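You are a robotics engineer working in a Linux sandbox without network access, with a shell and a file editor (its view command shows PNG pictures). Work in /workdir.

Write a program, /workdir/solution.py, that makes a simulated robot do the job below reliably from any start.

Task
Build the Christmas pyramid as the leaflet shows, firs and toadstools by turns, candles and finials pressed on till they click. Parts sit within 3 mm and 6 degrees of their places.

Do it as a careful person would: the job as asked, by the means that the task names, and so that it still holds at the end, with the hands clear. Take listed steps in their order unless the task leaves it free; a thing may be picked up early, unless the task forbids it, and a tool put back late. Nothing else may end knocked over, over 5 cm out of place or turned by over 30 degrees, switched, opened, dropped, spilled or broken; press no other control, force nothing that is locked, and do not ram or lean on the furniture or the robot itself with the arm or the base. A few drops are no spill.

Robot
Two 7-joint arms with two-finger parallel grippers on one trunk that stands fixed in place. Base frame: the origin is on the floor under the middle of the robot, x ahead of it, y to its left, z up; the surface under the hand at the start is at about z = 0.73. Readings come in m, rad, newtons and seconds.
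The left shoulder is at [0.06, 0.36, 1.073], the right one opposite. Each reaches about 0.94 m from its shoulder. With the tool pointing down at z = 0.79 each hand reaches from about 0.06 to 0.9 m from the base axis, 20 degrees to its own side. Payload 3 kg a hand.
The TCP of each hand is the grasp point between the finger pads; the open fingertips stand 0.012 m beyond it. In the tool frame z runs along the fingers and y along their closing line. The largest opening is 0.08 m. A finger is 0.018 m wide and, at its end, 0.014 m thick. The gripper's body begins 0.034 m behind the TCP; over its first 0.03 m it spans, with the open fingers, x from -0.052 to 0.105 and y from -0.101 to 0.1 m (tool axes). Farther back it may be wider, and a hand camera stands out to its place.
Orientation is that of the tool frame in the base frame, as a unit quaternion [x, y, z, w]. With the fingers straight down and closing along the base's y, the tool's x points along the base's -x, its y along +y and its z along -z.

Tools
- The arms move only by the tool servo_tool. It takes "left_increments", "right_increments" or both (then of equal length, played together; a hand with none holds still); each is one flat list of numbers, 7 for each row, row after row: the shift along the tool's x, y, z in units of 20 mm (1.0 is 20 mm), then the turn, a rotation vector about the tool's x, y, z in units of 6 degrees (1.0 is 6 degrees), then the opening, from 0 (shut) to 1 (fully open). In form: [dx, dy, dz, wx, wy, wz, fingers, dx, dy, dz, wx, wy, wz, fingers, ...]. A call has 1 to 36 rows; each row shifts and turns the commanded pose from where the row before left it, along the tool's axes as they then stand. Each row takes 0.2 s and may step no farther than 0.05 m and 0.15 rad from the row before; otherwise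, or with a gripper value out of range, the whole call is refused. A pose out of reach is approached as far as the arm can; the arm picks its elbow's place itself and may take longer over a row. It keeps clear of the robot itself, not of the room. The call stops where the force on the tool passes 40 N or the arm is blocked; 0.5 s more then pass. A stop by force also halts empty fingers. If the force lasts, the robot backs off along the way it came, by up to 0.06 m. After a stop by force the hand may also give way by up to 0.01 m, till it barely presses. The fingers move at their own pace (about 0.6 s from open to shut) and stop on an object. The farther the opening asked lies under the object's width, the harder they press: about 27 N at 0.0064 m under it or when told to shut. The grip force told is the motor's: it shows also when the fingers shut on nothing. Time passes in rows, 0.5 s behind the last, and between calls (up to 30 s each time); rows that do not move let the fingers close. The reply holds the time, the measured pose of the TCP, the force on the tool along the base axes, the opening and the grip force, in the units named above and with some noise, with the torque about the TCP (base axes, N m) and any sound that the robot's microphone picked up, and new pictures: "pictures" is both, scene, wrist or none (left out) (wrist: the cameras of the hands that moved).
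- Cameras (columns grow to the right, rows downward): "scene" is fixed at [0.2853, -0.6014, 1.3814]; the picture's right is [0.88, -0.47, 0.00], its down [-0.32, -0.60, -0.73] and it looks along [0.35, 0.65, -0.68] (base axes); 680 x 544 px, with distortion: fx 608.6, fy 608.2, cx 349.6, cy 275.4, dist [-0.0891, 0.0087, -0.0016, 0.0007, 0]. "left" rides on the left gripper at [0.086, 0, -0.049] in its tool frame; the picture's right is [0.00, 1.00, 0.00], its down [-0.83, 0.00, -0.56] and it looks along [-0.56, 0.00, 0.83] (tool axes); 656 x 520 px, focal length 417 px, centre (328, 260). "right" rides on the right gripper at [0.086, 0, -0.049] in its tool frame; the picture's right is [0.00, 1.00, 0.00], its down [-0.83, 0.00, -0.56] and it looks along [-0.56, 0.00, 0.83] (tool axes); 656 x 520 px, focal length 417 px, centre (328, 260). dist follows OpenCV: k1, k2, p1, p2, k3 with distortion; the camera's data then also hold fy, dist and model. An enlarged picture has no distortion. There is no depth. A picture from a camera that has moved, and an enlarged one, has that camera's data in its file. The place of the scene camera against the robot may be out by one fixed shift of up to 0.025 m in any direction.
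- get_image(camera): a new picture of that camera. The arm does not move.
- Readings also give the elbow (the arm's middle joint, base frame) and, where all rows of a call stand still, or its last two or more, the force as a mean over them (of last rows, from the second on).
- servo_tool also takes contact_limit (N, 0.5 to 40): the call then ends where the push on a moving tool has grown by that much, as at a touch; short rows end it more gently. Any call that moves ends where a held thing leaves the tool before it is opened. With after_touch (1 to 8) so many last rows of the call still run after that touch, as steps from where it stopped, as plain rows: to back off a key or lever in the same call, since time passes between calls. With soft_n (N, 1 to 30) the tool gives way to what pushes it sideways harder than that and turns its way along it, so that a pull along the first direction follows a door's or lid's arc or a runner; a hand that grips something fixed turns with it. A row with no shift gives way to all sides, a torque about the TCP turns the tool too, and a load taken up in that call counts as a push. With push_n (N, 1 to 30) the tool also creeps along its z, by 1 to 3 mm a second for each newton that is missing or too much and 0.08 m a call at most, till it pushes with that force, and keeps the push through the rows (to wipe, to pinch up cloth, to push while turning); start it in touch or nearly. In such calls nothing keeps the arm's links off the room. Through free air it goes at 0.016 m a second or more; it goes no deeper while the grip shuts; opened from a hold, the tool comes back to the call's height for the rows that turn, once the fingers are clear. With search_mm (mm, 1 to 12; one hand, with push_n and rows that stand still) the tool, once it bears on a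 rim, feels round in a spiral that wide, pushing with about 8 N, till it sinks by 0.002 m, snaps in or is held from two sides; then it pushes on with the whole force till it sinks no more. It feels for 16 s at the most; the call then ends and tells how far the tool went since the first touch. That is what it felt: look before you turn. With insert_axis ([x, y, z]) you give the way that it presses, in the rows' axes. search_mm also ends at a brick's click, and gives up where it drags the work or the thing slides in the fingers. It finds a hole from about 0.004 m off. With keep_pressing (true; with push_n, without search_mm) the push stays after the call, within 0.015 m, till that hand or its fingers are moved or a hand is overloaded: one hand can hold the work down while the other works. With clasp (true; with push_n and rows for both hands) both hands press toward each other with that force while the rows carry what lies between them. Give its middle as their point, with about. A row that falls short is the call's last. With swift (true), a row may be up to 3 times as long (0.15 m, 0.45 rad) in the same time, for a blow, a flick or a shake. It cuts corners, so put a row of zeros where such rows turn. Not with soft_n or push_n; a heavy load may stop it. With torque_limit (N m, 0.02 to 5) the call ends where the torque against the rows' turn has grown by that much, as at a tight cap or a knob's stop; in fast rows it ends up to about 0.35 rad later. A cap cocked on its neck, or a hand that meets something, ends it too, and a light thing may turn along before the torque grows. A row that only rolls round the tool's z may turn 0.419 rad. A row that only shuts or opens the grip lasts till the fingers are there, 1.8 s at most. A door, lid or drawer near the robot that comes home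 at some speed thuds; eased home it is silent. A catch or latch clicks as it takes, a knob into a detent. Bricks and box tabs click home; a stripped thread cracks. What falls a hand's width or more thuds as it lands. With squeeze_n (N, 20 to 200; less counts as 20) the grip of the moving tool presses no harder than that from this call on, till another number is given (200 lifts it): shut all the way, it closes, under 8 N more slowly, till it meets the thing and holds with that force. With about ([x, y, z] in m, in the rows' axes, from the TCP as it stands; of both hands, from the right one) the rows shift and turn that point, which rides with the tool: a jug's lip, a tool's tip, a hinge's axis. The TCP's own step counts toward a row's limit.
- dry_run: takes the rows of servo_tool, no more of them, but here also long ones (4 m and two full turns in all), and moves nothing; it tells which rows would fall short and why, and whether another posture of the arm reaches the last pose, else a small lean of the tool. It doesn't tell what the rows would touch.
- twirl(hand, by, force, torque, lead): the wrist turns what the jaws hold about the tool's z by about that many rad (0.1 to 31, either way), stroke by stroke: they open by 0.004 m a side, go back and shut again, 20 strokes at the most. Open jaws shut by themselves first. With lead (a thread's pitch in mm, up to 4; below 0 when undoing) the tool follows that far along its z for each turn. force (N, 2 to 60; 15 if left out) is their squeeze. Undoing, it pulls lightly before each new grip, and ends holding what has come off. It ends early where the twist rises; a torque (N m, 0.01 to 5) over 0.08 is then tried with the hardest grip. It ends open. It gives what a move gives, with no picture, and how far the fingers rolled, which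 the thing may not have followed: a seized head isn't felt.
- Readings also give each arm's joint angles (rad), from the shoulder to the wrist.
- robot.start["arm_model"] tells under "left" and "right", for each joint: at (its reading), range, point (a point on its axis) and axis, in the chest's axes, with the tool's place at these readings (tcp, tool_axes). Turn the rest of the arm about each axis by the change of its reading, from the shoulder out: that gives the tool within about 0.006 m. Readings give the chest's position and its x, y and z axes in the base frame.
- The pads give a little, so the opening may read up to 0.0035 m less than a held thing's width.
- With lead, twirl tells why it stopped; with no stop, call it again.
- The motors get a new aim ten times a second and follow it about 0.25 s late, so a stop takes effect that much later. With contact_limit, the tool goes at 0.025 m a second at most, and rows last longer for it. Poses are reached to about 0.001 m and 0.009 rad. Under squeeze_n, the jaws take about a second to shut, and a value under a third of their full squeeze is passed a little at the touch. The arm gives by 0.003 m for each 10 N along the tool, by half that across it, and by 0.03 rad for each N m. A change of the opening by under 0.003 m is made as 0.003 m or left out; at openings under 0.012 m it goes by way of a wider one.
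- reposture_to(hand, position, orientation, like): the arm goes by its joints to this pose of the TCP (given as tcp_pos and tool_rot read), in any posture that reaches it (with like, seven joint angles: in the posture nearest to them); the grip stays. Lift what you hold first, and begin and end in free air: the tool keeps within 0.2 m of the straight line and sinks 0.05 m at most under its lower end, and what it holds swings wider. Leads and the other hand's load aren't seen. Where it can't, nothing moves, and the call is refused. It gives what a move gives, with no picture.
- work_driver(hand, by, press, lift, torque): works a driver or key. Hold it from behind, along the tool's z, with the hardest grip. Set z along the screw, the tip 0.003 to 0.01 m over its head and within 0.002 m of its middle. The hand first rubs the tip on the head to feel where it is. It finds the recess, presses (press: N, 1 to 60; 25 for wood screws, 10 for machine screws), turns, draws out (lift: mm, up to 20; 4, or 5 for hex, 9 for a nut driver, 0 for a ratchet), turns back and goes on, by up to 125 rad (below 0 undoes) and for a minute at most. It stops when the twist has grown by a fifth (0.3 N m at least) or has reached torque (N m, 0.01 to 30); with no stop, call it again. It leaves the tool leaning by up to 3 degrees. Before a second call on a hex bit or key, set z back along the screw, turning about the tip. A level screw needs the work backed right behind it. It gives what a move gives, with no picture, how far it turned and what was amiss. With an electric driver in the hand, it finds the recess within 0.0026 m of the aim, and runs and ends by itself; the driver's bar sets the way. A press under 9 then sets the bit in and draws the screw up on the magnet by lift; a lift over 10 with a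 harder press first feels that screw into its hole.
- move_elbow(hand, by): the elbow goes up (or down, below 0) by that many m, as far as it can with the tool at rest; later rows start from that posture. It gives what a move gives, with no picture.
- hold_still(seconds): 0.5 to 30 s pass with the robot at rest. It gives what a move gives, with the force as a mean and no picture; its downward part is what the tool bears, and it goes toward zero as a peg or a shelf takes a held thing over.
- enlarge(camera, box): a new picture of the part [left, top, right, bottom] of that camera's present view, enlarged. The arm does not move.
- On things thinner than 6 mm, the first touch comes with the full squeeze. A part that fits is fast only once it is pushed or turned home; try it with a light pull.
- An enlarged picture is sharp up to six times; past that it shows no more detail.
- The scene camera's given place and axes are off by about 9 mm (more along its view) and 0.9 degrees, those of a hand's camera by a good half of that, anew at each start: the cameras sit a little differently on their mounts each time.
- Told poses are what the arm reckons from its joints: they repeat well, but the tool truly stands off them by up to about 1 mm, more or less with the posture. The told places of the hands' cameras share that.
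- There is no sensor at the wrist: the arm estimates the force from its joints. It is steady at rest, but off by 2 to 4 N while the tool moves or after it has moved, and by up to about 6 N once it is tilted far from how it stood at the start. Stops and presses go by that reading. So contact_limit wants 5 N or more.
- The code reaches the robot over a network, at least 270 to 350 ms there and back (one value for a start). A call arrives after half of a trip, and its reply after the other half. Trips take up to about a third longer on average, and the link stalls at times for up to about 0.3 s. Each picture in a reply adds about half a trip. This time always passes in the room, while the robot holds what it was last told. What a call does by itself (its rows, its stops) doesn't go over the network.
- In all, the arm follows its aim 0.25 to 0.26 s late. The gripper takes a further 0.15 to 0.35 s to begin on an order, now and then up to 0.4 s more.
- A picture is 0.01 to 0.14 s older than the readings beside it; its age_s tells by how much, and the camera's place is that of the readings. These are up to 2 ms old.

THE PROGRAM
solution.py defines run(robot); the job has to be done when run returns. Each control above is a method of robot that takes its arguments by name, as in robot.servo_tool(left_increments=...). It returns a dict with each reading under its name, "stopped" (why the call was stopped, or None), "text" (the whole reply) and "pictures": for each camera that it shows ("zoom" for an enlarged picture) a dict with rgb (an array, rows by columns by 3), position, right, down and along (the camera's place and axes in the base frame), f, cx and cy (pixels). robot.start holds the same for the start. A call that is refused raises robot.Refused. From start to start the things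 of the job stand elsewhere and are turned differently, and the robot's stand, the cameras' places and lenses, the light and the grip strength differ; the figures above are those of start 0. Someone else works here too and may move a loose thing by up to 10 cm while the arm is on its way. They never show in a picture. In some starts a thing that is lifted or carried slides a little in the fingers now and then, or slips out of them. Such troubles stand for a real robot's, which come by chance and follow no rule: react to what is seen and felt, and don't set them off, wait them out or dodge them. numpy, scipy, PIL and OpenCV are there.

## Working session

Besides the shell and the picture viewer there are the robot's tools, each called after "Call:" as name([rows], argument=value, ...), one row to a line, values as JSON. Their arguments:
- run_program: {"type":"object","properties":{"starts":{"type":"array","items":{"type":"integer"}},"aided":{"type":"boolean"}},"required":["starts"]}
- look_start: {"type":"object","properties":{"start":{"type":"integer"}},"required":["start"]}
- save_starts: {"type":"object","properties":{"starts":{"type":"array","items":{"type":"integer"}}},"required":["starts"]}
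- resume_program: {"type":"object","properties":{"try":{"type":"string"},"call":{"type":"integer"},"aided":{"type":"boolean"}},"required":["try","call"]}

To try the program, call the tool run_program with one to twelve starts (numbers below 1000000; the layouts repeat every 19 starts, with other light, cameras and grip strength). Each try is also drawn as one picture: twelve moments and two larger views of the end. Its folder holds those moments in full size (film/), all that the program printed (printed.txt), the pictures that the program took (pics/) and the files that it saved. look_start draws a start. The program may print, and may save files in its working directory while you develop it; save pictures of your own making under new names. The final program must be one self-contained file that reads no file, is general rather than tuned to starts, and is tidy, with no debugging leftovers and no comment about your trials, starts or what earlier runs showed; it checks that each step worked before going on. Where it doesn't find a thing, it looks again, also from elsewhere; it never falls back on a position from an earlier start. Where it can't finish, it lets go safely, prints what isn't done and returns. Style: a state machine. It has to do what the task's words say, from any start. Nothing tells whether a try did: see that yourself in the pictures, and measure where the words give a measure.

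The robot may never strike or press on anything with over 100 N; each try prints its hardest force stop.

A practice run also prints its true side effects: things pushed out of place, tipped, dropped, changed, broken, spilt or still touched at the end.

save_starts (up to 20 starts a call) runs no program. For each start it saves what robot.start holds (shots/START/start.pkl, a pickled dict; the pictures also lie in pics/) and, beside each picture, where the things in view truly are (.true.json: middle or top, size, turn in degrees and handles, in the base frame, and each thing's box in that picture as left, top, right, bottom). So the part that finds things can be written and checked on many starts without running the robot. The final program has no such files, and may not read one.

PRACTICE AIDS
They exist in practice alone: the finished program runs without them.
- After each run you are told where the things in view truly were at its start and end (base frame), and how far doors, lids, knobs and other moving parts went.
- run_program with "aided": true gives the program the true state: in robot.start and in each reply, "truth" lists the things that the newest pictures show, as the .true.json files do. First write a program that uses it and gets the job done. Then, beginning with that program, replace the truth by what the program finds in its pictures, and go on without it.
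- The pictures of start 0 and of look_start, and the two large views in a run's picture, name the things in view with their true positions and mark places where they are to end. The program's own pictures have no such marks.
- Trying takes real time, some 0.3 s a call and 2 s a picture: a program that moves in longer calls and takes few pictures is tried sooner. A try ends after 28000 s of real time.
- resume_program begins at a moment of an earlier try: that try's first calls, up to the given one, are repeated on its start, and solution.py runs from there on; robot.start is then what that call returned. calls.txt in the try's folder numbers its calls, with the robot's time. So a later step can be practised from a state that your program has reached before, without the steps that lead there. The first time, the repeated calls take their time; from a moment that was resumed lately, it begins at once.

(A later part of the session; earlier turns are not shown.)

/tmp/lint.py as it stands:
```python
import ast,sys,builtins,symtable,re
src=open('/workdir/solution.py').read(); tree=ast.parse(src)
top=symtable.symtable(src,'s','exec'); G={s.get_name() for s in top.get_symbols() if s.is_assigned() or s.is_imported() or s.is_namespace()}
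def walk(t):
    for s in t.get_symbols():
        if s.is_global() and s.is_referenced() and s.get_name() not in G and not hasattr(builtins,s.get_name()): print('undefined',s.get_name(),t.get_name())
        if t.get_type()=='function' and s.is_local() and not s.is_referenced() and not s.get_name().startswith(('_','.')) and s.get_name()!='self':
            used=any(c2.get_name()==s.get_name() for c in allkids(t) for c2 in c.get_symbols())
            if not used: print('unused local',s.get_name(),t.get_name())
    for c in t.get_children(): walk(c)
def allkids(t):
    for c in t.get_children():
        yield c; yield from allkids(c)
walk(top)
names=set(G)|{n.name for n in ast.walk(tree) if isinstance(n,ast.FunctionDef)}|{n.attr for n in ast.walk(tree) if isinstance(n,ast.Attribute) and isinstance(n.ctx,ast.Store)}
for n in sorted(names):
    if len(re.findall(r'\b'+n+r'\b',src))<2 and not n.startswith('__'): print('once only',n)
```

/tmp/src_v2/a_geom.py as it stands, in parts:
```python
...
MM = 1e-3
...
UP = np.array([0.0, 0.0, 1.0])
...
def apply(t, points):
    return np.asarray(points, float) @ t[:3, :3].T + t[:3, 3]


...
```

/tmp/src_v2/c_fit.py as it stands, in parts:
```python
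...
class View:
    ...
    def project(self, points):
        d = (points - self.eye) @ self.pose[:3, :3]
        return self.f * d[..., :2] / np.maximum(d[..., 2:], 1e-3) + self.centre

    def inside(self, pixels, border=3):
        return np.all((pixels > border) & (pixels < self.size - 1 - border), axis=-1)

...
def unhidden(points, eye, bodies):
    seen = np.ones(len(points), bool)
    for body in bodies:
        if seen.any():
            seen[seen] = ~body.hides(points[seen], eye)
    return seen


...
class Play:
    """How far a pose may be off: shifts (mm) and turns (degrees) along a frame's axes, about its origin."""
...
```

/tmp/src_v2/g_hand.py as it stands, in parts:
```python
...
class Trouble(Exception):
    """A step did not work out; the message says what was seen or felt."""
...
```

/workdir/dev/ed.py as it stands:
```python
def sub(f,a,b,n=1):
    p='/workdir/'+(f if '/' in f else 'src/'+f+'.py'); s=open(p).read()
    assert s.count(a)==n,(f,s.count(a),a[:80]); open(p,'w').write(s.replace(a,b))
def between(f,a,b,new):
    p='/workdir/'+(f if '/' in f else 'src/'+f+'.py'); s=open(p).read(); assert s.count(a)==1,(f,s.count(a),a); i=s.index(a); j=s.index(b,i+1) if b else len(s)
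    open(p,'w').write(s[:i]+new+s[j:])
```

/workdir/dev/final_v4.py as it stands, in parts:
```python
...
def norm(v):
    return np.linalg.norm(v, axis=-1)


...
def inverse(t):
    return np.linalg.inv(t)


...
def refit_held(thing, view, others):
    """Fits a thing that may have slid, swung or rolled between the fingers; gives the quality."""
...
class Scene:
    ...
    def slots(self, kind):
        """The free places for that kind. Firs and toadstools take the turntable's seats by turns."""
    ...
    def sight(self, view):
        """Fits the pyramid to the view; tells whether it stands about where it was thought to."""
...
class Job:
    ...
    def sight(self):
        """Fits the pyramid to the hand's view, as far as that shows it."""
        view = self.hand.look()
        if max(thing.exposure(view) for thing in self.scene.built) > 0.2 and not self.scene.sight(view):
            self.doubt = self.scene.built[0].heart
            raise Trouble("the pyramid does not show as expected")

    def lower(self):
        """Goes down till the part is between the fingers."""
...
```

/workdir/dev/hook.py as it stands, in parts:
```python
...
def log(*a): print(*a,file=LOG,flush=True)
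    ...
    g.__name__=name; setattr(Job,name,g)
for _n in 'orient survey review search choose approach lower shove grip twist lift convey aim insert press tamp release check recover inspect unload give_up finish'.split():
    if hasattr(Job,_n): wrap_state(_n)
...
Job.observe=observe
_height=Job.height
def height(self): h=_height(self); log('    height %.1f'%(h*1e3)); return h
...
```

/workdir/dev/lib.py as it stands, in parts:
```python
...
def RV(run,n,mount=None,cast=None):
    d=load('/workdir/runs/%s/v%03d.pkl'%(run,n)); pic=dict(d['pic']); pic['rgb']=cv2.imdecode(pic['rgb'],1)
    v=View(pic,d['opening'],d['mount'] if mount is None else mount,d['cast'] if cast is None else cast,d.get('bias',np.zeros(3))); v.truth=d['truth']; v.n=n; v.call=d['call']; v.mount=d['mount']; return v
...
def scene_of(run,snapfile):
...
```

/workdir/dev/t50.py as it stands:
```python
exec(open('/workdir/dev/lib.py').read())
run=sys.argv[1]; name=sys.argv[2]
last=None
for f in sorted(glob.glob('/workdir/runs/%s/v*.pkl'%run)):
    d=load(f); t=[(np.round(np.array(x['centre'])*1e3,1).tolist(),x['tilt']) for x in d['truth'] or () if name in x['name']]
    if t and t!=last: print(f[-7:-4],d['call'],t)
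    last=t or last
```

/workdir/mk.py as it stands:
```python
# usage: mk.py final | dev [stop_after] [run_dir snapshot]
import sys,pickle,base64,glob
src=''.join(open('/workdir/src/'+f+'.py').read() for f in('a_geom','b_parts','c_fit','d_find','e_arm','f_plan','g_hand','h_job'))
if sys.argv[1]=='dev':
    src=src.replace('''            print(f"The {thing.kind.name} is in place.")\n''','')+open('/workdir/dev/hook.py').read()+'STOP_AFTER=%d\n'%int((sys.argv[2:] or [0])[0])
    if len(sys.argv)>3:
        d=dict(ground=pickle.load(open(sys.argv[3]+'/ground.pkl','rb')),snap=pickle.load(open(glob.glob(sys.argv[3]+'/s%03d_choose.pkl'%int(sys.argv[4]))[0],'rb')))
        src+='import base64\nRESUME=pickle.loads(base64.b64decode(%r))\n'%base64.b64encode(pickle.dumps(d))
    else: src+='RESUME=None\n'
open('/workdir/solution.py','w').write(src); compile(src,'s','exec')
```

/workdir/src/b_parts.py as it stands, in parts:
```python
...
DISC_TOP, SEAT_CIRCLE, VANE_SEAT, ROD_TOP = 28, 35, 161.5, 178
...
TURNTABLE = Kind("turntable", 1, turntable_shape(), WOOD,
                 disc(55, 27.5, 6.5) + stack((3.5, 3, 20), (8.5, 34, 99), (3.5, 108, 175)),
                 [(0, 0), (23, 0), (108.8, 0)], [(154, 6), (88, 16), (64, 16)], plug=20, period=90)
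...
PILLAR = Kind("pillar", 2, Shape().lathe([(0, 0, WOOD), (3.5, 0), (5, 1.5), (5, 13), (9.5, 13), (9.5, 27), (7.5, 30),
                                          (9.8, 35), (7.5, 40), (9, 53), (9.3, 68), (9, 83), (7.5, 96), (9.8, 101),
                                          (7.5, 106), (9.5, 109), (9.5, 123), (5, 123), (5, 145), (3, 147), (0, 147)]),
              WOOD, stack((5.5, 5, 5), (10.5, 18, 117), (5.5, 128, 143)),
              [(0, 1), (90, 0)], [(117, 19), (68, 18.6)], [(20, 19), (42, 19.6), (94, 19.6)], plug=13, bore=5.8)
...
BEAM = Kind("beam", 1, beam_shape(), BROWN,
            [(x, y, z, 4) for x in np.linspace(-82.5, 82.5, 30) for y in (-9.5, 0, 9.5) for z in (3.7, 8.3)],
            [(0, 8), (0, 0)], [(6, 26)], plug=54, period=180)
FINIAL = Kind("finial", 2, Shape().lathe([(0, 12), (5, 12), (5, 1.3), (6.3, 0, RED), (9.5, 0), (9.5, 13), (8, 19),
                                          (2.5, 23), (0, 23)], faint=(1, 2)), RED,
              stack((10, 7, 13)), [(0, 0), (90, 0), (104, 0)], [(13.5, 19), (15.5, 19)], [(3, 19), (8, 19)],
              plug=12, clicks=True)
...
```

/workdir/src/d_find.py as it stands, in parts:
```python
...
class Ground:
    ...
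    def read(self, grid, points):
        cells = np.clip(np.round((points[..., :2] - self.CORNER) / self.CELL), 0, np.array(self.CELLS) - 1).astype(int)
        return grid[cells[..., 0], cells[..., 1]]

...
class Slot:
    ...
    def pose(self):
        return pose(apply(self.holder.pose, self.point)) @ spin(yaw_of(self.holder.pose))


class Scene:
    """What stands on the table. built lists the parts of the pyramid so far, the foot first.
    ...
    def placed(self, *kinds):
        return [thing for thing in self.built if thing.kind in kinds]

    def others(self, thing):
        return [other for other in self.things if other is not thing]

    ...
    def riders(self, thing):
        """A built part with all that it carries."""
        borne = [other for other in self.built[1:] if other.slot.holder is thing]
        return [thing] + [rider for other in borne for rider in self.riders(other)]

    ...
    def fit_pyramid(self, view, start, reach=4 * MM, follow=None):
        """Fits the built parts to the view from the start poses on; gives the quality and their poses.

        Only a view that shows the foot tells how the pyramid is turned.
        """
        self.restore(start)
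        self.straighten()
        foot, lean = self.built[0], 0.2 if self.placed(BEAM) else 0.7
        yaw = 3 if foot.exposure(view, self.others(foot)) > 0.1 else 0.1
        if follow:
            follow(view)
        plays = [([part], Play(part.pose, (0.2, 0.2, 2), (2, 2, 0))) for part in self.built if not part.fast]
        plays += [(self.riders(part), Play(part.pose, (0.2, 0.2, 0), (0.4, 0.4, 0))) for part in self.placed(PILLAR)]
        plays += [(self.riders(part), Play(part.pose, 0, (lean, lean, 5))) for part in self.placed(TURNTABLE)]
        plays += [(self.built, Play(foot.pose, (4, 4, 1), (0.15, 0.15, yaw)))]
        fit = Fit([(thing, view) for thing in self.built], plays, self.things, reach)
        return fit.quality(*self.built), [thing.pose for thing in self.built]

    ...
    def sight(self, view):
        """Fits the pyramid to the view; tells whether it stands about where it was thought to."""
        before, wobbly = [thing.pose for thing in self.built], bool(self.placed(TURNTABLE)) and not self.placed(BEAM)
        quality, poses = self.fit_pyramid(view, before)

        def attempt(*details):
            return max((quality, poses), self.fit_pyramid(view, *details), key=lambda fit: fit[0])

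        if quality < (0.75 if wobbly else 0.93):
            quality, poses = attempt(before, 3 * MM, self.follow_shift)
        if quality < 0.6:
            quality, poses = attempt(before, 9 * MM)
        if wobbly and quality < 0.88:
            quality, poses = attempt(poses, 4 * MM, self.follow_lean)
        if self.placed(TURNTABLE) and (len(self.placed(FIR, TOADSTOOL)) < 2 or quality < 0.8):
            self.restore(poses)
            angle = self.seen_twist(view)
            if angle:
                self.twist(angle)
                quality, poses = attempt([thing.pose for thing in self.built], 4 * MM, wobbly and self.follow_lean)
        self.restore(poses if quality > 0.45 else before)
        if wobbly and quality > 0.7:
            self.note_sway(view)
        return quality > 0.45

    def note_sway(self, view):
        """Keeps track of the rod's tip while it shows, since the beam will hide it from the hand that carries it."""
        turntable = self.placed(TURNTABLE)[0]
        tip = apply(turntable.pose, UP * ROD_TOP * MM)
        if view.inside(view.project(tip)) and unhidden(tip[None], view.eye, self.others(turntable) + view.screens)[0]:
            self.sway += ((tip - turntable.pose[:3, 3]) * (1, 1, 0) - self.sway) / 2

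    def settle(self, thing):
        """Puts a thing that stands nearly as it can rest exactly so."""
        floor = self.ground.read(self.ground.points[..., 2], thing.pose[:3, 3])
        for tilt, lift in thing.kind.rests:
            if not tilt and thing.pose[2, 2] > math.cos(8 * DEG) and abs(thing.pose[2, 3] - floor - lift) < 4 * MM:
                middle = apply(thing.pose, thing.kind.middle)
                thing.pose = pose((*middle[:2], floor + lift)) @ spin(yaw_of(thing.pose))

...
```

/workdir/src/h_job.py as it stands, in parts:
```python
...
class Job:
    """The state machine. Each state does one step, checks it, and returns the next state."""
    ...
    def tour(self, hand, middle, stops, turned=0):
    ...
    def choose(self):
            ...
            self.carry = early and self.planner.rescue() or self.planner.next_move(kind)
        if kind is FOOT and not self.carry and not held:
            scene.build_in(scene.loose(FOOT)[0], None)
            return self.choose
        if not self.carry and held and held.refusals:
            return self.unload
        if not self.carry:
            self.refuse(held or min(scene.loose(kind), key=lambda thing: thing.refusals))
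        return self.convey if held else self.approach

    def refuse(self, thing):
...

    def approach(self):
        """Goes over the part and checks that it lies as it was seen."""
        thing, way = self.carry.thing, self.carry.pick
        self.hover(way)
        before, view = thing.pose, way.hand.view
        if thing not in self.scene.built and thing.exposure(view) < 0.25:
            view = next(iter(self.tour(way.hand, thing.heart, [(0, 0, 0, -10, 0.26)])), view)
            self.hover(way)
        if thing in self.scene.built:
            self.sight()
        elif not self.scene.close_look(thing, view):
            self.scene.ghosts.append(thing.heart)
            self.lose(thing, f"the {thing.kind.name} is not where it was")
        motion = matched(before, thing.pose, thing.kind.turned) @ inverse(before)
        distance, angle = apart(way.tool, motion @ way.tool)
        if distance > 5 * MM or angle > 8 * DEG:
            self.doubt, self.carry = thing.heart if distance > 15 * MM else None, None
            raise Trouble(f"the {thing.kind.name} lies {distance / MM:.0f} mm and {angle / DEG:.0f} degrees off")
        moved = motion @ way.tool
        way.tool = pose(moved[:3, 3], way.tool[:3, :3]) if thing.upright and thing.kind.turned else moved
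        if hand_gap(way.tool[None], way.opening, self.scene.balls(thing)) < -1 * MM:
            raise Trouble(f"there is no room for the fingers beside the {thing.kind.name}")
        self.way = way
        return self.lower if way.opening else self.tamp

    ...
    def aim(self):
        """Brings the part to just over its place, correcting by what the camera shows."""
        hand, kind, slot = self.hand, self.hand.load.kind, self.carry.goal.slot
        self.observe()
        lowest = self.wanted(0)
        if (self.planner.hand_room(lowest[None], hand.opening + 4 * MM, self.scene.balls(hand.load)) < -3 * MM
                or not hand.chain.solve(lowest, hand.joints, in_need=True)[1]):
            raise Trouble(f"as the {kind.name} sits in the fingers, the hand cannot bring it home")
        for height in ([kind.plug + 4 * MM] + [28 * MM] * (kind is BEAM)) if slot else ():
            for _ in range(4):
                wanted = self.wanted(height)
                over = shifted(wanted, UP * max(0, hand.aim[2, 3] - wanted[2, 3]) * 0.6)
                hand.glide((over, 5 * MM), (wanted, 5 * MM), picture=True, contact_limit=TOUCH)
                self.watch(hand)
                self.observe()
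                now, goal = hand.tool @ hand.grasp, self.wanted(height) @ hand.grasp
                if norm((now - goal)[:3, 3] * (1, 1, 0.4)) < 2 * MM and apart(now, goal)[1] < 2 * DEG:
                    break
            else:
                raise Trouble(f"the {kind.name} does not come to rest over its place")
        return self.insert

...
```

```bash
cd /workdir; grep -n 'plan \|TROUBLE' runs/037_start359/log.txt | cut -c1-130 | sed -n 1,70p; n=$(grep -n 'TROUBLE the left arm' runs/037_start359/log.txt | head -1 | cut -d: -f1); sed -n "$((n-26)),$((n+22))p" runs/037_start359/log.txt | cut -c1-170
```

```text
39:  plan foot left cost 0.3 twist 0 spot tilts 15/15 low at [-0.5 -0.5 38.9] open 28
69:  plan turntable left cost 0.1 twist 0 slot tilts 0/0 low at [  0.   0. 157.] open 18
108:  plan fir left cost 1.4 twist 0 slot tilts 30/30 low at [-1.5  0.  23.6] open 37
148:  plan toadstool right cost 0.9 twist 0 slot tilts 30/30 low at [-4.5  0.  29.6] open 39
193:  plan turntable right cost 2.7 twist -45 spot tilts 2/2 low at [  0.   0. 157.] open 18
211:  plan fir left cost 2.7 twist 0 slot tilts 22/75 up at [-8.4  0.  21.8] open 37
256:  plan toadstool left cost 2.2 twist 0 spot tilts 11/7 up at [-5.9  0.  27.8] open 39
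286:  plan turntable left cost 1.2 twist 45 spot tilts 2/2 up at [  0.   0. 157.] open 18
304:  plan toadstool left cost 1.2 twist 0 slot tilts 36/45 low at [-7.6  0.  29.1] open 39
344:  plan pillar right cost 0.2 twist 0 slot tilts 0/0 low at [  0.   0. 120.] open 31
389:  plan pillar right cost 0.1 twist 0 slot tilts 0/0 low at [  0.   0. 120.] open 31
428:  plan candle right cost 0.3 twist 0 slot tilts 15/15 low at [-0.8  0.  55.9] open 26
475:  plan candle right cost 0.3 twist 0 slot tilts 30/30 up at [-1.5  0.  55.6] open 26
542:  plan candle right cost 0.3 twist 0 slot tilts 15/15 low at [-0.8  0.  55.9] open 26
590:  plan candle left cost 1.0 twist 0 slot tilts 45/45 low at [-2.1  0.  55.1] open 26
643:  plan beam left cost 0.4 twist 0 slot tilts 15/15 up at [-30.8   0.   14.9] open 38
669:  TROUBLE the left arm was stopped: stopped in row 4 (left hand): the force on the tool changed by as much as was asked; the c
675:  plan beam left cost 0.3 twist 0 slot tilts 15/13 up at [30.2  0.2 15.9] open 25
688:  TROUBLE the left arm was stopped: stopped in row 3 (left hand): the force on the tool changed by as much as was asked; the c
694:  plan beam left cost 0.3 twist 0 slot tilts 13/13 up at [30.2  0.2 15.8] open 25
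707:  TROUBLE the left arm was stopped: stopped in row 3 (left hand): the force on the tool changed by as much as was asked; the c
713:  plan beam left cost 2.6 twist 0 spot tilts 13/13 up at [30.1  0.2 15.9] open 25
730:  plan beam left cost 0.3 twist 0 slot tilts 15/15 up at [-45.8   0.   14.9] open 38
735:  TROUBLE the beam lies 8 mm and 7 degrees off
738:  plan beam left cost 0.3 twist 0 slot tilts 8/15 up at [-45.8   0.   14.9] open 38
765:  TROUBLE the left arm was stopped: stopped in row 7 (left hand): the force on the tool changed by as much as was asked; the c
771:  plan beam left cost 0.5 twist 0 slot tilts 16/4 low at [42.8  0.2 15. ] open 25
787:  TROUBLE the left arm was stopped: stopped in row 4 (left hand): the force on the tool changed by as much as was asked; the c
793:  plan beam left cost 0.1 twist 0 slot tilts 4/10 low at [41.8  0.1 14.5] open 25
806:  TROUBLE the left arm was stopped: stopped in row 4 (left hand): the force on the tool changed by as much as was asked; the c
812:  TROUBLE no way is free to move the beam
847:  plan beam left cost 2.0 twist 0 slot tilts 15/15 low at [-60.8   0.   14.9] open 38
856:  TROUBLE the fingers met something 7 mm over the grasp
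860:  plan beam left cost 1.9 twist 0 slot tilts 15/15 low at [-30.8   0.   14.9] open 38
885:  TROUBLE the left arm was stopped: stopped in row 4 (left hand): the force on the tool changed by as much as was asked; the c
891:  plan beam left cost 1.2 twist 0 slot tilts 15/9 low at [-30.7   0.2  15.7] open 25
904:  TROUBLE the left arm was stopped: stopped in row 7 (left hand): the force on the tool changed by as much as was asked; the c
910:  plan beam left cost 2.9 twist 0 spot tilts 9/10 up at [-28.5   0.2  15.1] open 25
928:  plan beam left cost 0.3 twist 0 slot tilts 15/15 up at [-30.8   0.   14.9] open 38
933:  TROUBLE the beam lies 6 mm and 7 degrees off
936:  plan beam left cost 0.3 twist 0 slot tilts 8/15 up at [-30.8   0.   14.9] open 38
961:  TROUBLE the left arm was stopped: stopped in row 4 (left hand): the force on the tool changed by as much as was asked; the c
967:  plan beam left cost 0.3 twist 0 slot tilts 15/14 up at [30.5  0.2 15.7] open 25
983:  TROUBLE the left arm was stopped: stopped in row 5 (left hand): the force on the tool changed by as much as was asked; the c
989:  plan beam left cost 2.7 twist 0 spot tilts 15/6 up at [29.7  0.1 14.6] open 25
1006:  plan beam left cost 1.7 twist 0 slot tilts 0/0 low at [-60.   0.  14.] open 38
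1050:  plan finial right cost 3.3 twist 0 slot tilts 0/90 up at [-8.5  0.  13.5] open 31
1100:  plan finial right cost 5.7 twist 0 SHOVE [-11.2  -4.4   0. ] tilts 4/4 low at [-14.5   0.    7.6] open 27
1108:  TROUBLE the finial lies 26 mm and 155 degrees off
1123:  plan finial right cost 3.9 twist 0 SHOVE [-10.9  -5.    0. ] tilts 2/2 up at [-13.   0.   8.] open 27
1130:  TROUBLE the finial lies 23 mm and 160 degrees off
1145:  plan finial right cost 3.0 twist 0 slot tilts 1/90 up at [-8.5  0.  15.5] open 31
1192:  plan vane wheel right cost 0.2 twist 0 slot tilts 0/0 low at [ 0.  0. 39.] open 32
  plan beam left cost 0.4 twist 0 slot tilts 15/15 up at [-30.8   0.   14.9] open 38
APPROACH t=605 call 246 view 78
   #247 swing l [674.4  79.2 894.9] qerr 0.00 open 22.1 
   #248 swing l [590.9 233.4 842.6] qerr 0.02 open 22.1 
   #249 servo l rows 1 lim None -> z 112.3 F [2.5, -0.3, 0.6] open 38.2  
    confirm beam v[79] score 0.99 moved [-1.3 -1.8 -0.2] 
   beam err [-0.  -0.7 -0.2] tilt 0/0 z0 18
LOWER t=611 call 249 view 79
   #250 servo l rows 18 lim 8 -> z 33.6 F [-0.2, 1.4, -0.8] open 38.2  
GRIP t=616 call 250 view 79
   #251 servo l rows 1 lim None -> z 33.6 F [-0.4, 2.1, -0.9] open 25.2  
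LIFT t=617 call 251 view 79
   #252 servo l rows 10 lim None -> z 112.3 F [2.7, 0.4, -1.7] open 25.2  
CONVEY t=620 call 252 view 79
   #253 swing l [629.6 104.  997.7] qerr 0.00 open 25.2 
   #254 swing l [670.  -22.1 973.1] qerr 0.01 open 25.2 
AIM t=624 call 254 view 79
   #255 servo l rows 1 lim None -> z 243.2 F [-0.3, -0.2, -1.7] open 25.2  
    refit v80 q 0.94 [-0.5 -0.2  0.6] [-0.2 -0.1  0.2] err [ 1.7  0.4 -1.2] tilt 0/1 z0 227
    sight v80 True q 0.82 [ 1.2  0.8 -0.9] err [ 0.9  1.  -0. ] tilt 0/0 z0 0 tt lean [-0.2 -2.2] yaw 48
    lag [ 0.2 -0.3 -0.4] off [-1.4  0.5 78.8]
   #256 servo l rows 5 lim 8 -> z 222.0 F [1.0, -0.1, 0.2] open 25.2  
    refit v81 q 0.96 [ 0.1  0.  -0. ] [-0.1 -0.  -0.1] err [ 1.1  0.4 -1. ] tilt 0/0 z0 206
    sight v81 True q 0.82 [-0.1 -0.6 -0. ] err [ 0.8  0.4 -0.1] tilt 0/0 z0 0 tt lean [ 0.1 -1. ] yaw 48
    lag [ 0.2 -0.5  0.4] off [-6.2  2.  58. ]
   #257 servo l rows 7 lim 8 -> z 217.0 F [1.5, -0.8, -1.0] open 25.2 stopped in row 4 (left hand): the force on the tool changed by as much as w 
  TROUBLE the left arm was stopped: stopped in row 4 (left hand): the force on the tool changed by as much as was asked; the commanded pose now lies on the row's line, as
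RECOVER t=632 call 257 view 82
   #258 servo l rows 4 lim None -> z 243.7 F [1.7, -1.1, -2.0] open 25.2  
   #259 servo l rows 1 lim None -> z 243.4 F [1.5, -0.9, -1.0] open 25.2  
    refit v83 q 0.96 [-0.2 -0.  -0.3] [ 0.   1.9 -0.1] err [ 1.1  0.6 -1. ] tilt 2/2 z0 226
CHOOSE t=634 call 259 view 83
  plan beam left cost 0.3 twist 0 slot tilts 15/13 up at [30.2  0.2 15.9] open 25
CONVEY t=634 call 259 view 83
   #260 swing l [670.9 -22.  972.1] qerr 0.01 open 25.2 
AIM t=636 call 260 view 83
   #261 servo l rows 1 lim None -> z 243.2 F [0.0, -0.8, 0.2] open 25.2  
    refit v84 q 0.95 [ 0. -0. -0.] [-0.   0.1  0. ] err [ 1.6 -0.2 -1. ] tilt 0/0 z0 228
    sight v84 True q 0.81 [0.1 0.1 0. ] err [ 0.9  0.4 -0. ] tilt 0/0 z0 0 tt lean [-0.6 -1.6] yaw 47
    lag [ 0.2 -0.  -0.4] off [-0.4  0.4 79.1]
   #262 servo l rows 5 lim 8 -> z 222.1 F [1.3, 1.5, -1.6] open 25.2  
    refit v85 q 0.94 [-0.1 -0.   0.1] [-0.1  0.1 -0. ] err [ 1.6  0.6 -0.9] tilt 0/0 z0 207
    sight v85 True q 0.82 [ 0.4  0.1 -0.2] err [ 1.3  0.6 -0.2] tilt 0/0 z0 0 tt lean [-0.8 -1.7] yaw 47
    lag [-0.1 -0.1  0.1] off [-5.9  0.7 58.3]
   #263 servo l rows 7 lim 8 -> z 217.2 F [0.9, 1.1, -0.5] open 25.2 stopped in row 3 (left hand): the force on the tool changed by as much as w 
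  TROUBLE the left arm was stopped: stopped in row 3 (left hand): the force on the tool changed by as much as was asked; the commanded pose now lies on the row's line, as
RECOVER t=642 call 263 view 86
   #264 servo l rows 4 lim None -> z 243.2 F [1.4, -0.2, -2.5] open 25.2  
   #265 servo l rows 1 lim None -> z 243.0 F [1.5, -0.1, -2.6] open 25.2  
```

```bash
cd /workdir && n=$(grep -n 'TROUBLE the finial does not come' runs/037_start344/log.txt | head -1 | cut -d: -f1); sed -n "$((n-24)),$((n+8))p" runs/037_start344/log.txt | cut -c1-150
```

```text
   #255 swing r [ 638.9 -197.6  935.3] qerr 0.01 open 17.9 
   #256 swing r [ 682.9 -118.2  947.5] qerr 0.00 open 17.9 
   #257 swing r [708.7 -41.8 956.9] qerr 0.00 open 17.9 
AIM t=614 call 257 view 79
   #258 servo r rows 1 lim None -> z 227.4 F [0.7, -1.0, -0.3] open 17.9  
    refit v80 q 0.89 [-0.6 -0.1  0.7] [0.2 0.4 0. ] err [ 1.8 -0.1  0.4] tilt 0/0 z0 208
    sight v80 True q 0.91 [ 1.7 -1.   1.7] err [ 1.4 -0.3  0.6] tilt 0/0 z0 0 tt lean [0.5 0.1] yaw 88
    lag [0.5 0.1 0. ] off [-1.9  0.7 47.5]
   #259 servo r rows 7 lim 8 -> z 195.7 F [0.1, 1.4, 1.8] open 17.9  
    refit v81 q 0.93 [ 0.1 -0.  -0. ] [-0.1  0.2  0. ] err [ 1.7  0.3 -0.4] tilt 0/0 z0 176
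    sight v81 True q 0.93 [ 0.3  0.3 -0. ] err [1.7 0.  0.6] tilt 0/0 z0 0 tt lean [0.5 0.1] yaw 88
    lag [-0.1  0.3  0.2] off [-2.2  0.7 15.8]
   #260 servo r rows 2 lim 8 -> z 196.0 F [-0.4, 0.8, 1.3] open 17.9  
    refit v82 q 0.88 [-0.  0.  0.] [-0.  -0.1  0. ] err [1.8 0.2 0.2] tilt 0/1 z0 177
    sight v82 True q 0.93 [-0.  -0.1 -0. ] err [ 1.7 -0.1  0.6] tilt 0/0 z0 0 tt lean [0.5 0. ] yaw 88
    lag [ 0.1  0.2 -0.1] off [ 2.2 -1.  16.4]
   #261 servo r rows 2 lim 8 -> z 196.2 F [0.5, 1.2, 0.7] open 17.9  
    refit v83 q 0.90 [ 0.  0. -0.] [0. 0. 0.] err [ 2.2 -0.8  0.2] tilt 0/1 z0 177
    sight v83 True q 0.93 [ 0.2 -0.1 -0. ] err [ 1.9 -0.2  0.5] tilt 0/0 z0 0 tt lean [0.5 0.1] yaw 88
    lag [-0.2  0.  -0.6] off [-2.8  1.2 16.5]
   #262 servo r rows 2 lim 8 -> z 196.0 F [-0.9, 1.0, 0.5] open 17.9  
    refit v84 q 0.90 [ 0.  0. -0.] [-0.  0.  0.] err [ 1.4 -0.5 -0.1] tilt 0/1 z0 176
    sight v84 True q 0.92 [-0.5 -0.2 -0. ] err [ 1.4 -0.4  0.5] tilt 0/0 z0 0 tt lean [0.5 0.1] yaw 88
    lag [ 0.1  0.6 -0.3] off [ 3.  -1.5 16.2]
  TROUBLE the finial does not come to rest over its place
RECOVER t=624 call 262 view 84
   #263 servo r rows 4 lim None -> z 227.3 F [-0.5, 0.2, -0.9] open 17.9  
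   #264 servo r rows 1 lim None -> z 227.4 F [-0.4, 0.2, -0.9] open 17.9  
    refit v85 q 0.90 [-0.1 -0.   0. ] [ 0.  -0.1  0. ] err [ 2.   0.  -0.5] tilt 0/1 z0 208
CHOOSE t=627 call 264 view 85
  plan finial right cost 0.1 twist 0 slot tilts 1/0 low at [-0.7 -0.7 19.6] open 18
CONVEY t=627 call 264 view 85
   #265 swing r [710.8 -43.1 960.5] qerr 0.01 open 17.9 
```

```bash
cd /workdir && export OMP_NUM_THREADS=1 OPENBLAS_NUM_THREADS=1; awk 'NR>340 && NR<1050' runs/037_start359/log.txt | grep 'sight' | sed 's/.*sight //; s/err.*tt lean/lean/' | cut -c1-70 | awk '{printf "%s | ", $0} NR%3==0{print ""}' | cut -c1-200; echo; python3 dev/t50.py 037_start359 "pyramid turntable" | tail -25 | cut -c1-150; cat > /tmp/a.py <<'E'
exec(open('/workdir/dev/lib.py').read())
for n in range(80,86):
    v=RV('037_start344',n); print(n,v.tool[:3,3]*1e3,[x['centre'] for x in v.truth if 'finial' in x['name'] or 'pillar' in x['name']])
E
python3 /tmp/a.py
```

```text
v54 True q 0.90 [ 2.3  0.8 -1.5] lean [0.7 0.6] yaw 48 | v55 True q 0.92 [-0.3  0.1  0.3] lean [0.6 1. ] yaw 48 | v56 True q 0.92 [-0.1 -0.5 -0.7] lean [1.  0.5] yaw 48 | 
v58 True q 0.85 [-0.   0.7  0.5] lean [0.2 0.6] yaw 48 | v59 True q 0.86 [ 0.2 -0.4  0.6] lean [0.3 1.2] yaw 48 | v60 True q 0.82 [-0.4  0.2 -0.7] lean [0.3 0.6] yaw 48 | 
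v62 True q 0.92 [-1.3  0.4  0.9] lean [0.2 0.9] yaw 48 | v63 True q 0.94 [ 0.1 -0.3  0.1] lean [0.1 0.5] yaw 48 | v64 True q 0.93 [-0.3  0.3 -0.1] lean [0.1 0.8] yaw 48 | 
v66 True q 0.88 [ 0.1 -0.2 -1.2] lean [0.3 0.2] yaw 48 | v67 True q 0.86 [-0.  -0.  -0.3] lean [ 0.6 -0.1] yaw 48 | v68 True q 0.86 [0.  0.  0.3] lean [ 0.7 -0.1] yaw 48 | 
v69 True q 0.86 [ 0.3  0.1 -0.2] lean [ 0.6 -0.1] yaw 48 | v70 True q 0.87 [-0.  0.  0.] lean [0.2 0.2] yaw 47 | v72 True q 0.91 [ 0.9 -0.3  1.6] lean [-0.4  1.5] yaw 48 | 
v73 True q 0.92 [ 0.1  0.2 -0.2] lean [-0.9  1. ] yaw 47 | v74 True q 0.91 [-0.2 -0.3  0.3] lean [0.3 1.3] yaw 47 | v76 True q 0.91 [-1.3 -0.8  0.5] lean [-0.3 -0. ] yaw 48 | 
v77 True q 0.88 [ 0.5 -0.   0.2] lean [-0.  -0.1] yaw 48 | v78 True q 0.91 [-0.2 -0.  -0.3] lean [-0.5  0.2] yaw 48 | v80 True q 0.82 [ 1.2  0.8 -0.9] lean [-0.2 -2.2] yaw 48 | 
v81 True q 0.82 [-0.1 -0.6 -0. ] lean [ 0.1 -1. ] yaw 48 | v84 True q 0.81 [0.1 0.1 0. ] lean [-0.6 -1.6] yaw 47 | v85 True q 0.82 [ 0.4  0.1 -0.2] lean [-0.8 -1.7] yaw 47 | 
v88 True q 0.81 [-0.1  0.1  0.4] lean [ 0.3 -1.3] yaw 48 | v89 True q 0.82 [-0.3 -0.   0. ] lean [ 0.5 -1.8] yaw 48 | v96 True q 0.82 [-1.7  0.1  0.1] lean [-2.2  3.1] yaw 48 | 
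v97 True q 0.81 [ 0.2  0.1 -0.1] lean [-2.2  2.4] yaw 48 | v100 True q 0.83 [ 2.8 -0.1 -1.8] lean [-7.6 -0.9] yaw 45 | v101 True q 0.82 [ 0.4  0.1 -0.4] lean [-10.3  -1.3] yaw 43 | 
v104 True q 0.84 [-0.5 -0.2  1.1] lean [-7.8 -1. ] yaw 35 | v105 True q 0.83 [-0.7 -0.4  1.7] lean [-2.2 -2. ] yaw 43 | v116 True q 0.87 [ 0.9 -0.3 -0. ] lean [-0.   0.5] yaw 47 | 
v117 True q 0.87 [-0.3  0.3  0.1] lean [0.2 0.3] yaw 48 | v120 True q 0.84 [ 0.3 -0.1 -0.3] lean [-0.4  0.3] yaw 48 | v121 True q 0.85 [0.1 0.1 0.3] lean [-0.7 -0. ] yaw 47 | 
v128 True q 0.83 [-0.4 -0.1  0.1] lean [ 0.9 -0.5] yaw 48 | v129 True q 0.81 [0.1 0.2 0.1] lean [ 1.4 -0.4] yaw 48 | v132 True q 0.84 [-1.9  0.2  0.2] lean [-0.1  3.5] yaw 48 | 
v133 True q 0.81 [ 0.   0.3 -0.4] lean [-1.8  3.6] yaw 48 | v139 True q 0.84 [-0.1  0.1  0.2] lean [-0.6  0.5] yaw 47 | v140 True q 0.85 [ 0.1 -0.1 -0.4] lean [-1.   0.9] yaw 48 | 
v141 True q 0.87 [-0.1 -0.   0.2] lean [-1.2  0.9] yaw 48 | v142 True q 0.84 [-0.   0.   0.2] lean [-0.7  0.4] yaw 48 | 

003 3 [([775.0, 251.0, 829.0], 0)]
027 47 [([640.0, -19.0, 899.0], 0)]
028 48 [([641.0, -20.0, 868.0], 0)]
029 51 [([641.0, -20.0, 843.0], 0)]
033 64 [([641.0, -17.0, 843.0], 2)]
037 82 [([638.0, -18.0, 843.0], 2)]
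039 91 [([641.0, -16.0, 843.0], 2)]
043 109 [([638.0, -19.0, 843.0], 2)]
048 130 [([637.0, -18.0, 843.0], 2)]
052 143 [([640.0, -18.0, 843.0], 0)]
122 348 [([643.0, -19.0, 843.0], 2)]
123 350 [([641.0, -18.0, 843.0], 1)]
130 368 [([640.0, -18.0, 843.0], 0)]
80 [708.9 -41.7 957.5] [[0.71, -0.043, 0.828], [0.568, -0.017, 0.828], [0.708, -0.042, 0.949], [0.609, -0.372, 0.749]]
81 [710.9 -42.4 925.6] [[0.71, -0.043, 0.828], [0.568, -0.017, 0.828], [0.71, -0.043, 0.918], [0.609, -0.372, 0.749]]
82 [713.  -43.5 926.2] [[0.71, -0.043, 0.828], [0.568, -0.017, 0.828], [0.712, -0.044, 0.918], [0.609, -0.372, 0.749]]
83 [711.4 -42.4 926.2] [[0.71, -0.043, 0.828], [0.568, -0.017, 0.828], [0.71, -0.042, 0.918], [0.609, -0.372, 0.749]]
84 [713.5 -44.2 925.9] [[0.71, -0.043, 0.828], [0.568, -0.017, 0.828], [0.713, -0.044, 0.918], [0.609, -0.372, 0.749]]
85 [714.1 -43.6 957.5] [[0.71, -0.043, 0.828], [0.568, -0.017, 0.828], [0.713, -0.044, 0.95], [0.609, -0.372, 0.749]]
```

```bash
cd /workdir && export OMP_NUM_THREADS=1 OPENBLAS_NUM_THREADS=1; cat > /tmp/e.py <<'E'
exec(open('dev/ed.py').read())
sub('d_find','''        if wobbly and quality > 0.7:
            self.note_sway(view)
''','')
between('d_find','    def note_sway(','    def settle(','''    def measure_sway(self, views):
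        """Measures how far the rod's tip stands off the upright; tells whether any of the views showed that."""
        turntable, sways = self.placed(TURNTABLE)[0], []
        for view in filter(self.sight, views):
            tip = apply(turntable.pose, UP * ROD_TOP * MM)
            screens = self.others(turntable) + view.screens
            if view.inside(view.project(tip)) and unhidden(tip[None], view.eye, screens)[0]:
                sways.append((tip - turntable.pose[:3, 3]) * (1, 1, 0))
        self.sway = np.mean(sways, 0) if sways else np.zeros(3)
        return bool(sways)

''')
sub('d_find','''        plays += [(self.riders(part), Play(part.pose, (0.2, 0.2, 0), (0.4, 0.4, 0))) for part in self.placed(PILLAR)]
''','''        plays += [(self.placed(PILLAR, BEAM, FINIAL), Play(beam.pose, (0.7, 0.7, 0), (0, 0, 0.3)))
                  for beam in self.placed(BEAM)] or [([pillar], Play(pillar.pose, (0.2, 0.2, 0), (0.4, 0.4, 0)))
                                                     for pillar in self.placed(PILLAR)]
''')
sub('h_job','''        return self.convey if held else self.approach
''','''        if held:
            return self.convey
        return self.gauge if kind is BEAM and self.carry.goal.slot else self.approach
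''')
sub('h_job','''    def approach(self):
''','''    def gauge(self):
        """Looks from two sides where the rod's tip stands, since the beam will hide it from the hand."""
        middle = self.scene.built[0].pose[:3, 3] + UP * 0.13
        views = self.tour(self.carry.pick.hand, middle, [(0, 0, bearing, 10, 0.3) for bearing in (-50, 10)])
        if views and not self.scene.measure_sway(views):
            self.doubt = middle
            raise Trouble("the rod does not show as expected")
        return self.approach

    def approach(self):
''')
sub('h_job','''            for _ in range(4):
                wanted =''','''            for slack in np.array([2, 2, 3, 3.5]) * MM:
                wanted =''')
sub('h_job','(1, 1, 0.4)) < 2 * MM and','(1, 1, 0.4)) < slack and')
sub('dev/hook.py','search choose approach','search choose gauge approach')
sub('dev/hook.py','''_height=Job.height''','''_ms=Scene.measure_sway
def ms(self,views):
    r=_ms(self,views); t=[x for v in views for x in v.truth if 'turntable' in x['name']][-1:]; f=[x for v in views for x in v.truth if 'foot' in x['name']][-1:]
    log('    SWAY',r,self.sway*1e3,[(2e3*(np.array(a['centre'])-b['centre'])[:2],a['tilt']) for a,b in zip(t,f)]); return r
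Scene.measure_sway=ms
_height=Job.height''')
E
python3 /tmp/e.py; grep -n 'truth' dev/hook.py | cut -c1-200 | head; cat dev/t76.py | head -20 | cut -c1-200; ls runs/037_start359 | grep 's246'
```

```text
9:    def __init__(s,r): s.r=r; s.start=r.start; s.Refused=r.Refused; s.n=0; s.t=0; s.truth=r.start.get('truth')
16:            if r.get('truth'): s.truth=r['truth']
19:                extra=[l for l in r['text'].split('\n') if not l.startswith(('t:','left','right','chest','truth','stopped'))]
29:        pickle.dump(dict(pic=pic,opening=opening,mount=mount,cast=cast,bias=bias,truth=j.robot.truth,call=j.robot.n),open('v%03d.pkl'%self.n,'wb'))
33:    c=apply(t.pose,t.kind.middle); tt=[x for x in JOB[0].robot.truth or () if KN.get(x['name']) is t.kind]
87:    r=_ms(self,views); t=[x for v in views for x in v.truth if 'turntable' in x['name']][-1:]; f=[x for v in views for x in v.truth if 'foot' in x['name']][-1:]
# sight regression over logged aim/approach states: yaw and position error against the truth
exec(open('/workdir/dev/lib.py').read())
import re,os
res=collections.defaultdict(list)
for f in sorted(glob.glob('/workdir/runs/02[4-6]_*/log.txt')):
    run=f.split('/')[-2]; kind=state=None; first=False
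    for l in open(f):
        if l.startswith('  plan'): kind=l.split()[1]
        m=re.match(r'([A-Z_]+) t=\d+ call (\d+)',l)
        if m: state,call,first=m.group(1).lower(),int(m.group(2)),True
        m=re.match(r'    sight v(\d+) (\w+) q ([\d.]+)',l)
        if m and first and kind in('finial','vane','beam') and state in('aim','approach'):
            first=False
            sc,S=scene_of(run,'s%03d_%s'%(call,state)); j,mo,c,g,ld,w_,jw=S['hands'][S['hand']]; v=RV(run,int(m.group(1)))
            if ld is not None: sc.things[ld].pose=v.tool@g
            QS=[]; fp=sc.fit_pyramid
            def f2(*a):
                x=fp(*a); QS.append(x[0]); return x
            sc.fit_pyramid=f2; ft=sc.built[0]; y0=yaw_of(ft.pose); p0=ft.pose[:3,3].copy(); ex=ft.exposure(v,sc.others(ft)); sc.sight(v)
            row=(float(m.group(3)),max(QS),ex,(yaw_of(ft.pose)-y0)/DEG,norm(ft.pose[:3,3]-p0)*1e3); res[kind,state].append(row)
s246_approach.pkl
s246_check.pkl
s246_choose.pkl
```

```bash
cd /workdir && export OMP_NUM_THREADS=1 OPENBLAS_NUM_THREADS=1; cat > dev/t86.py <<'E'
# finial aims: estimated (finial - tenon) against the true one
import sys
exec(open('/workdir/dev/lib.py').read())
if sys.argv[1]=='old': exec(open('/workdir/dev/final_v4.py').read())
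E=[]
for f in sorted(glob.glob('/workdir/runs/03[47]_*/log.txt')):
    run=f.split('/')[-2]; kind=state=None; sc=None
    for l in open(f):
        if l.startswith('  plan'): kind=l.split()[1]
        m=re.match(r'([A-Z_]+) t=\d+ call (\d+)',l)
        if m: state,call,sc=m.group(1).lower(),int(m.group(2)),None
        m=re.match(r'    sight v(\d+) (\w+) q ([\d.]+)',l)
        if m and kind=='finial' and state=='aim':
            if sc is None: sc,S=scene_of(run,'s%03d_aim'%call); j,mo,c,g,ld,w_,jw=S['hands'][S['hand']]
            v=RV(run,int(m.group(1))); t=sc.things[ld]; t.pose=v.tool@g; refit_held(t,v,sc.others(t)); g=inverse(v.tool)@t.pose
            sc.sight(v); slot=min(sc.slots(FINIAL),key=lambda s:norm(s.pose[:3,3]-t.heart)); est=(apply(t.pose,FINIAL.middle)-slot.pose[:3,3])[:2]
            near=lambda nm:min([np.array(x['centre']) for x in v.truth if nm in x['name']] or [np.full(3,np.nan)],key=lambda c:norm((c-t.heart)[:2]))
            e=(est-(near('finial')-near('pillar'))[:2])*1e3
            if norm(e)<20: E.append(e)
            if norm(e)>2 and norm(e)<20: print(run,v.n,e)
E=np.array(E); print(len(E),'mean',E.mean(0).round(2).tolist(),'rms',np.sqrt((E**2).mean(0)).round(2).tolist(),'max',norm(E).max())
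E
sed -i "s/^if sys.argv\[1\]=='old'.*/if sys.argv[1]=='old':\n    exec(open('\/workdir\/dev\/final_v4.py').read())/" dev/t86.py; (python3 dev/t86.py old > /tmp/o.txt 2>&1 &) ; python3 dev/t86.py new; sleep 20; echo OLD; cat /tmp/o.txt
```

```text
037_start344 81 [-2.   0.6]
037_start344 87 [-2.4  0.1]
61 mean [0.01, -0.01] rms [0.71, 0.45] max 2.4458667553390505
OLD
034_start324 88 [-2.  1.]
037_start344 81 [-2.1  0.7]
037_start344 83 [-2.9  0.1]
037_start344 87 [-2.3 -0.1]
037_start344 89 [-2.4 -0.3]
037_start344 95 [-2.6  0.1]
61 mean [-0.14, -0.0] rms [0.94, 0.54] max 2.8603212355705234
```

```bash
cd /workdir && awk 'length>120' src/*.py; python3 mk.py dev 0; python3 /tmp/lint.py | tail -3
```

```text
unused local K run
once only TRUTH
once only os
```

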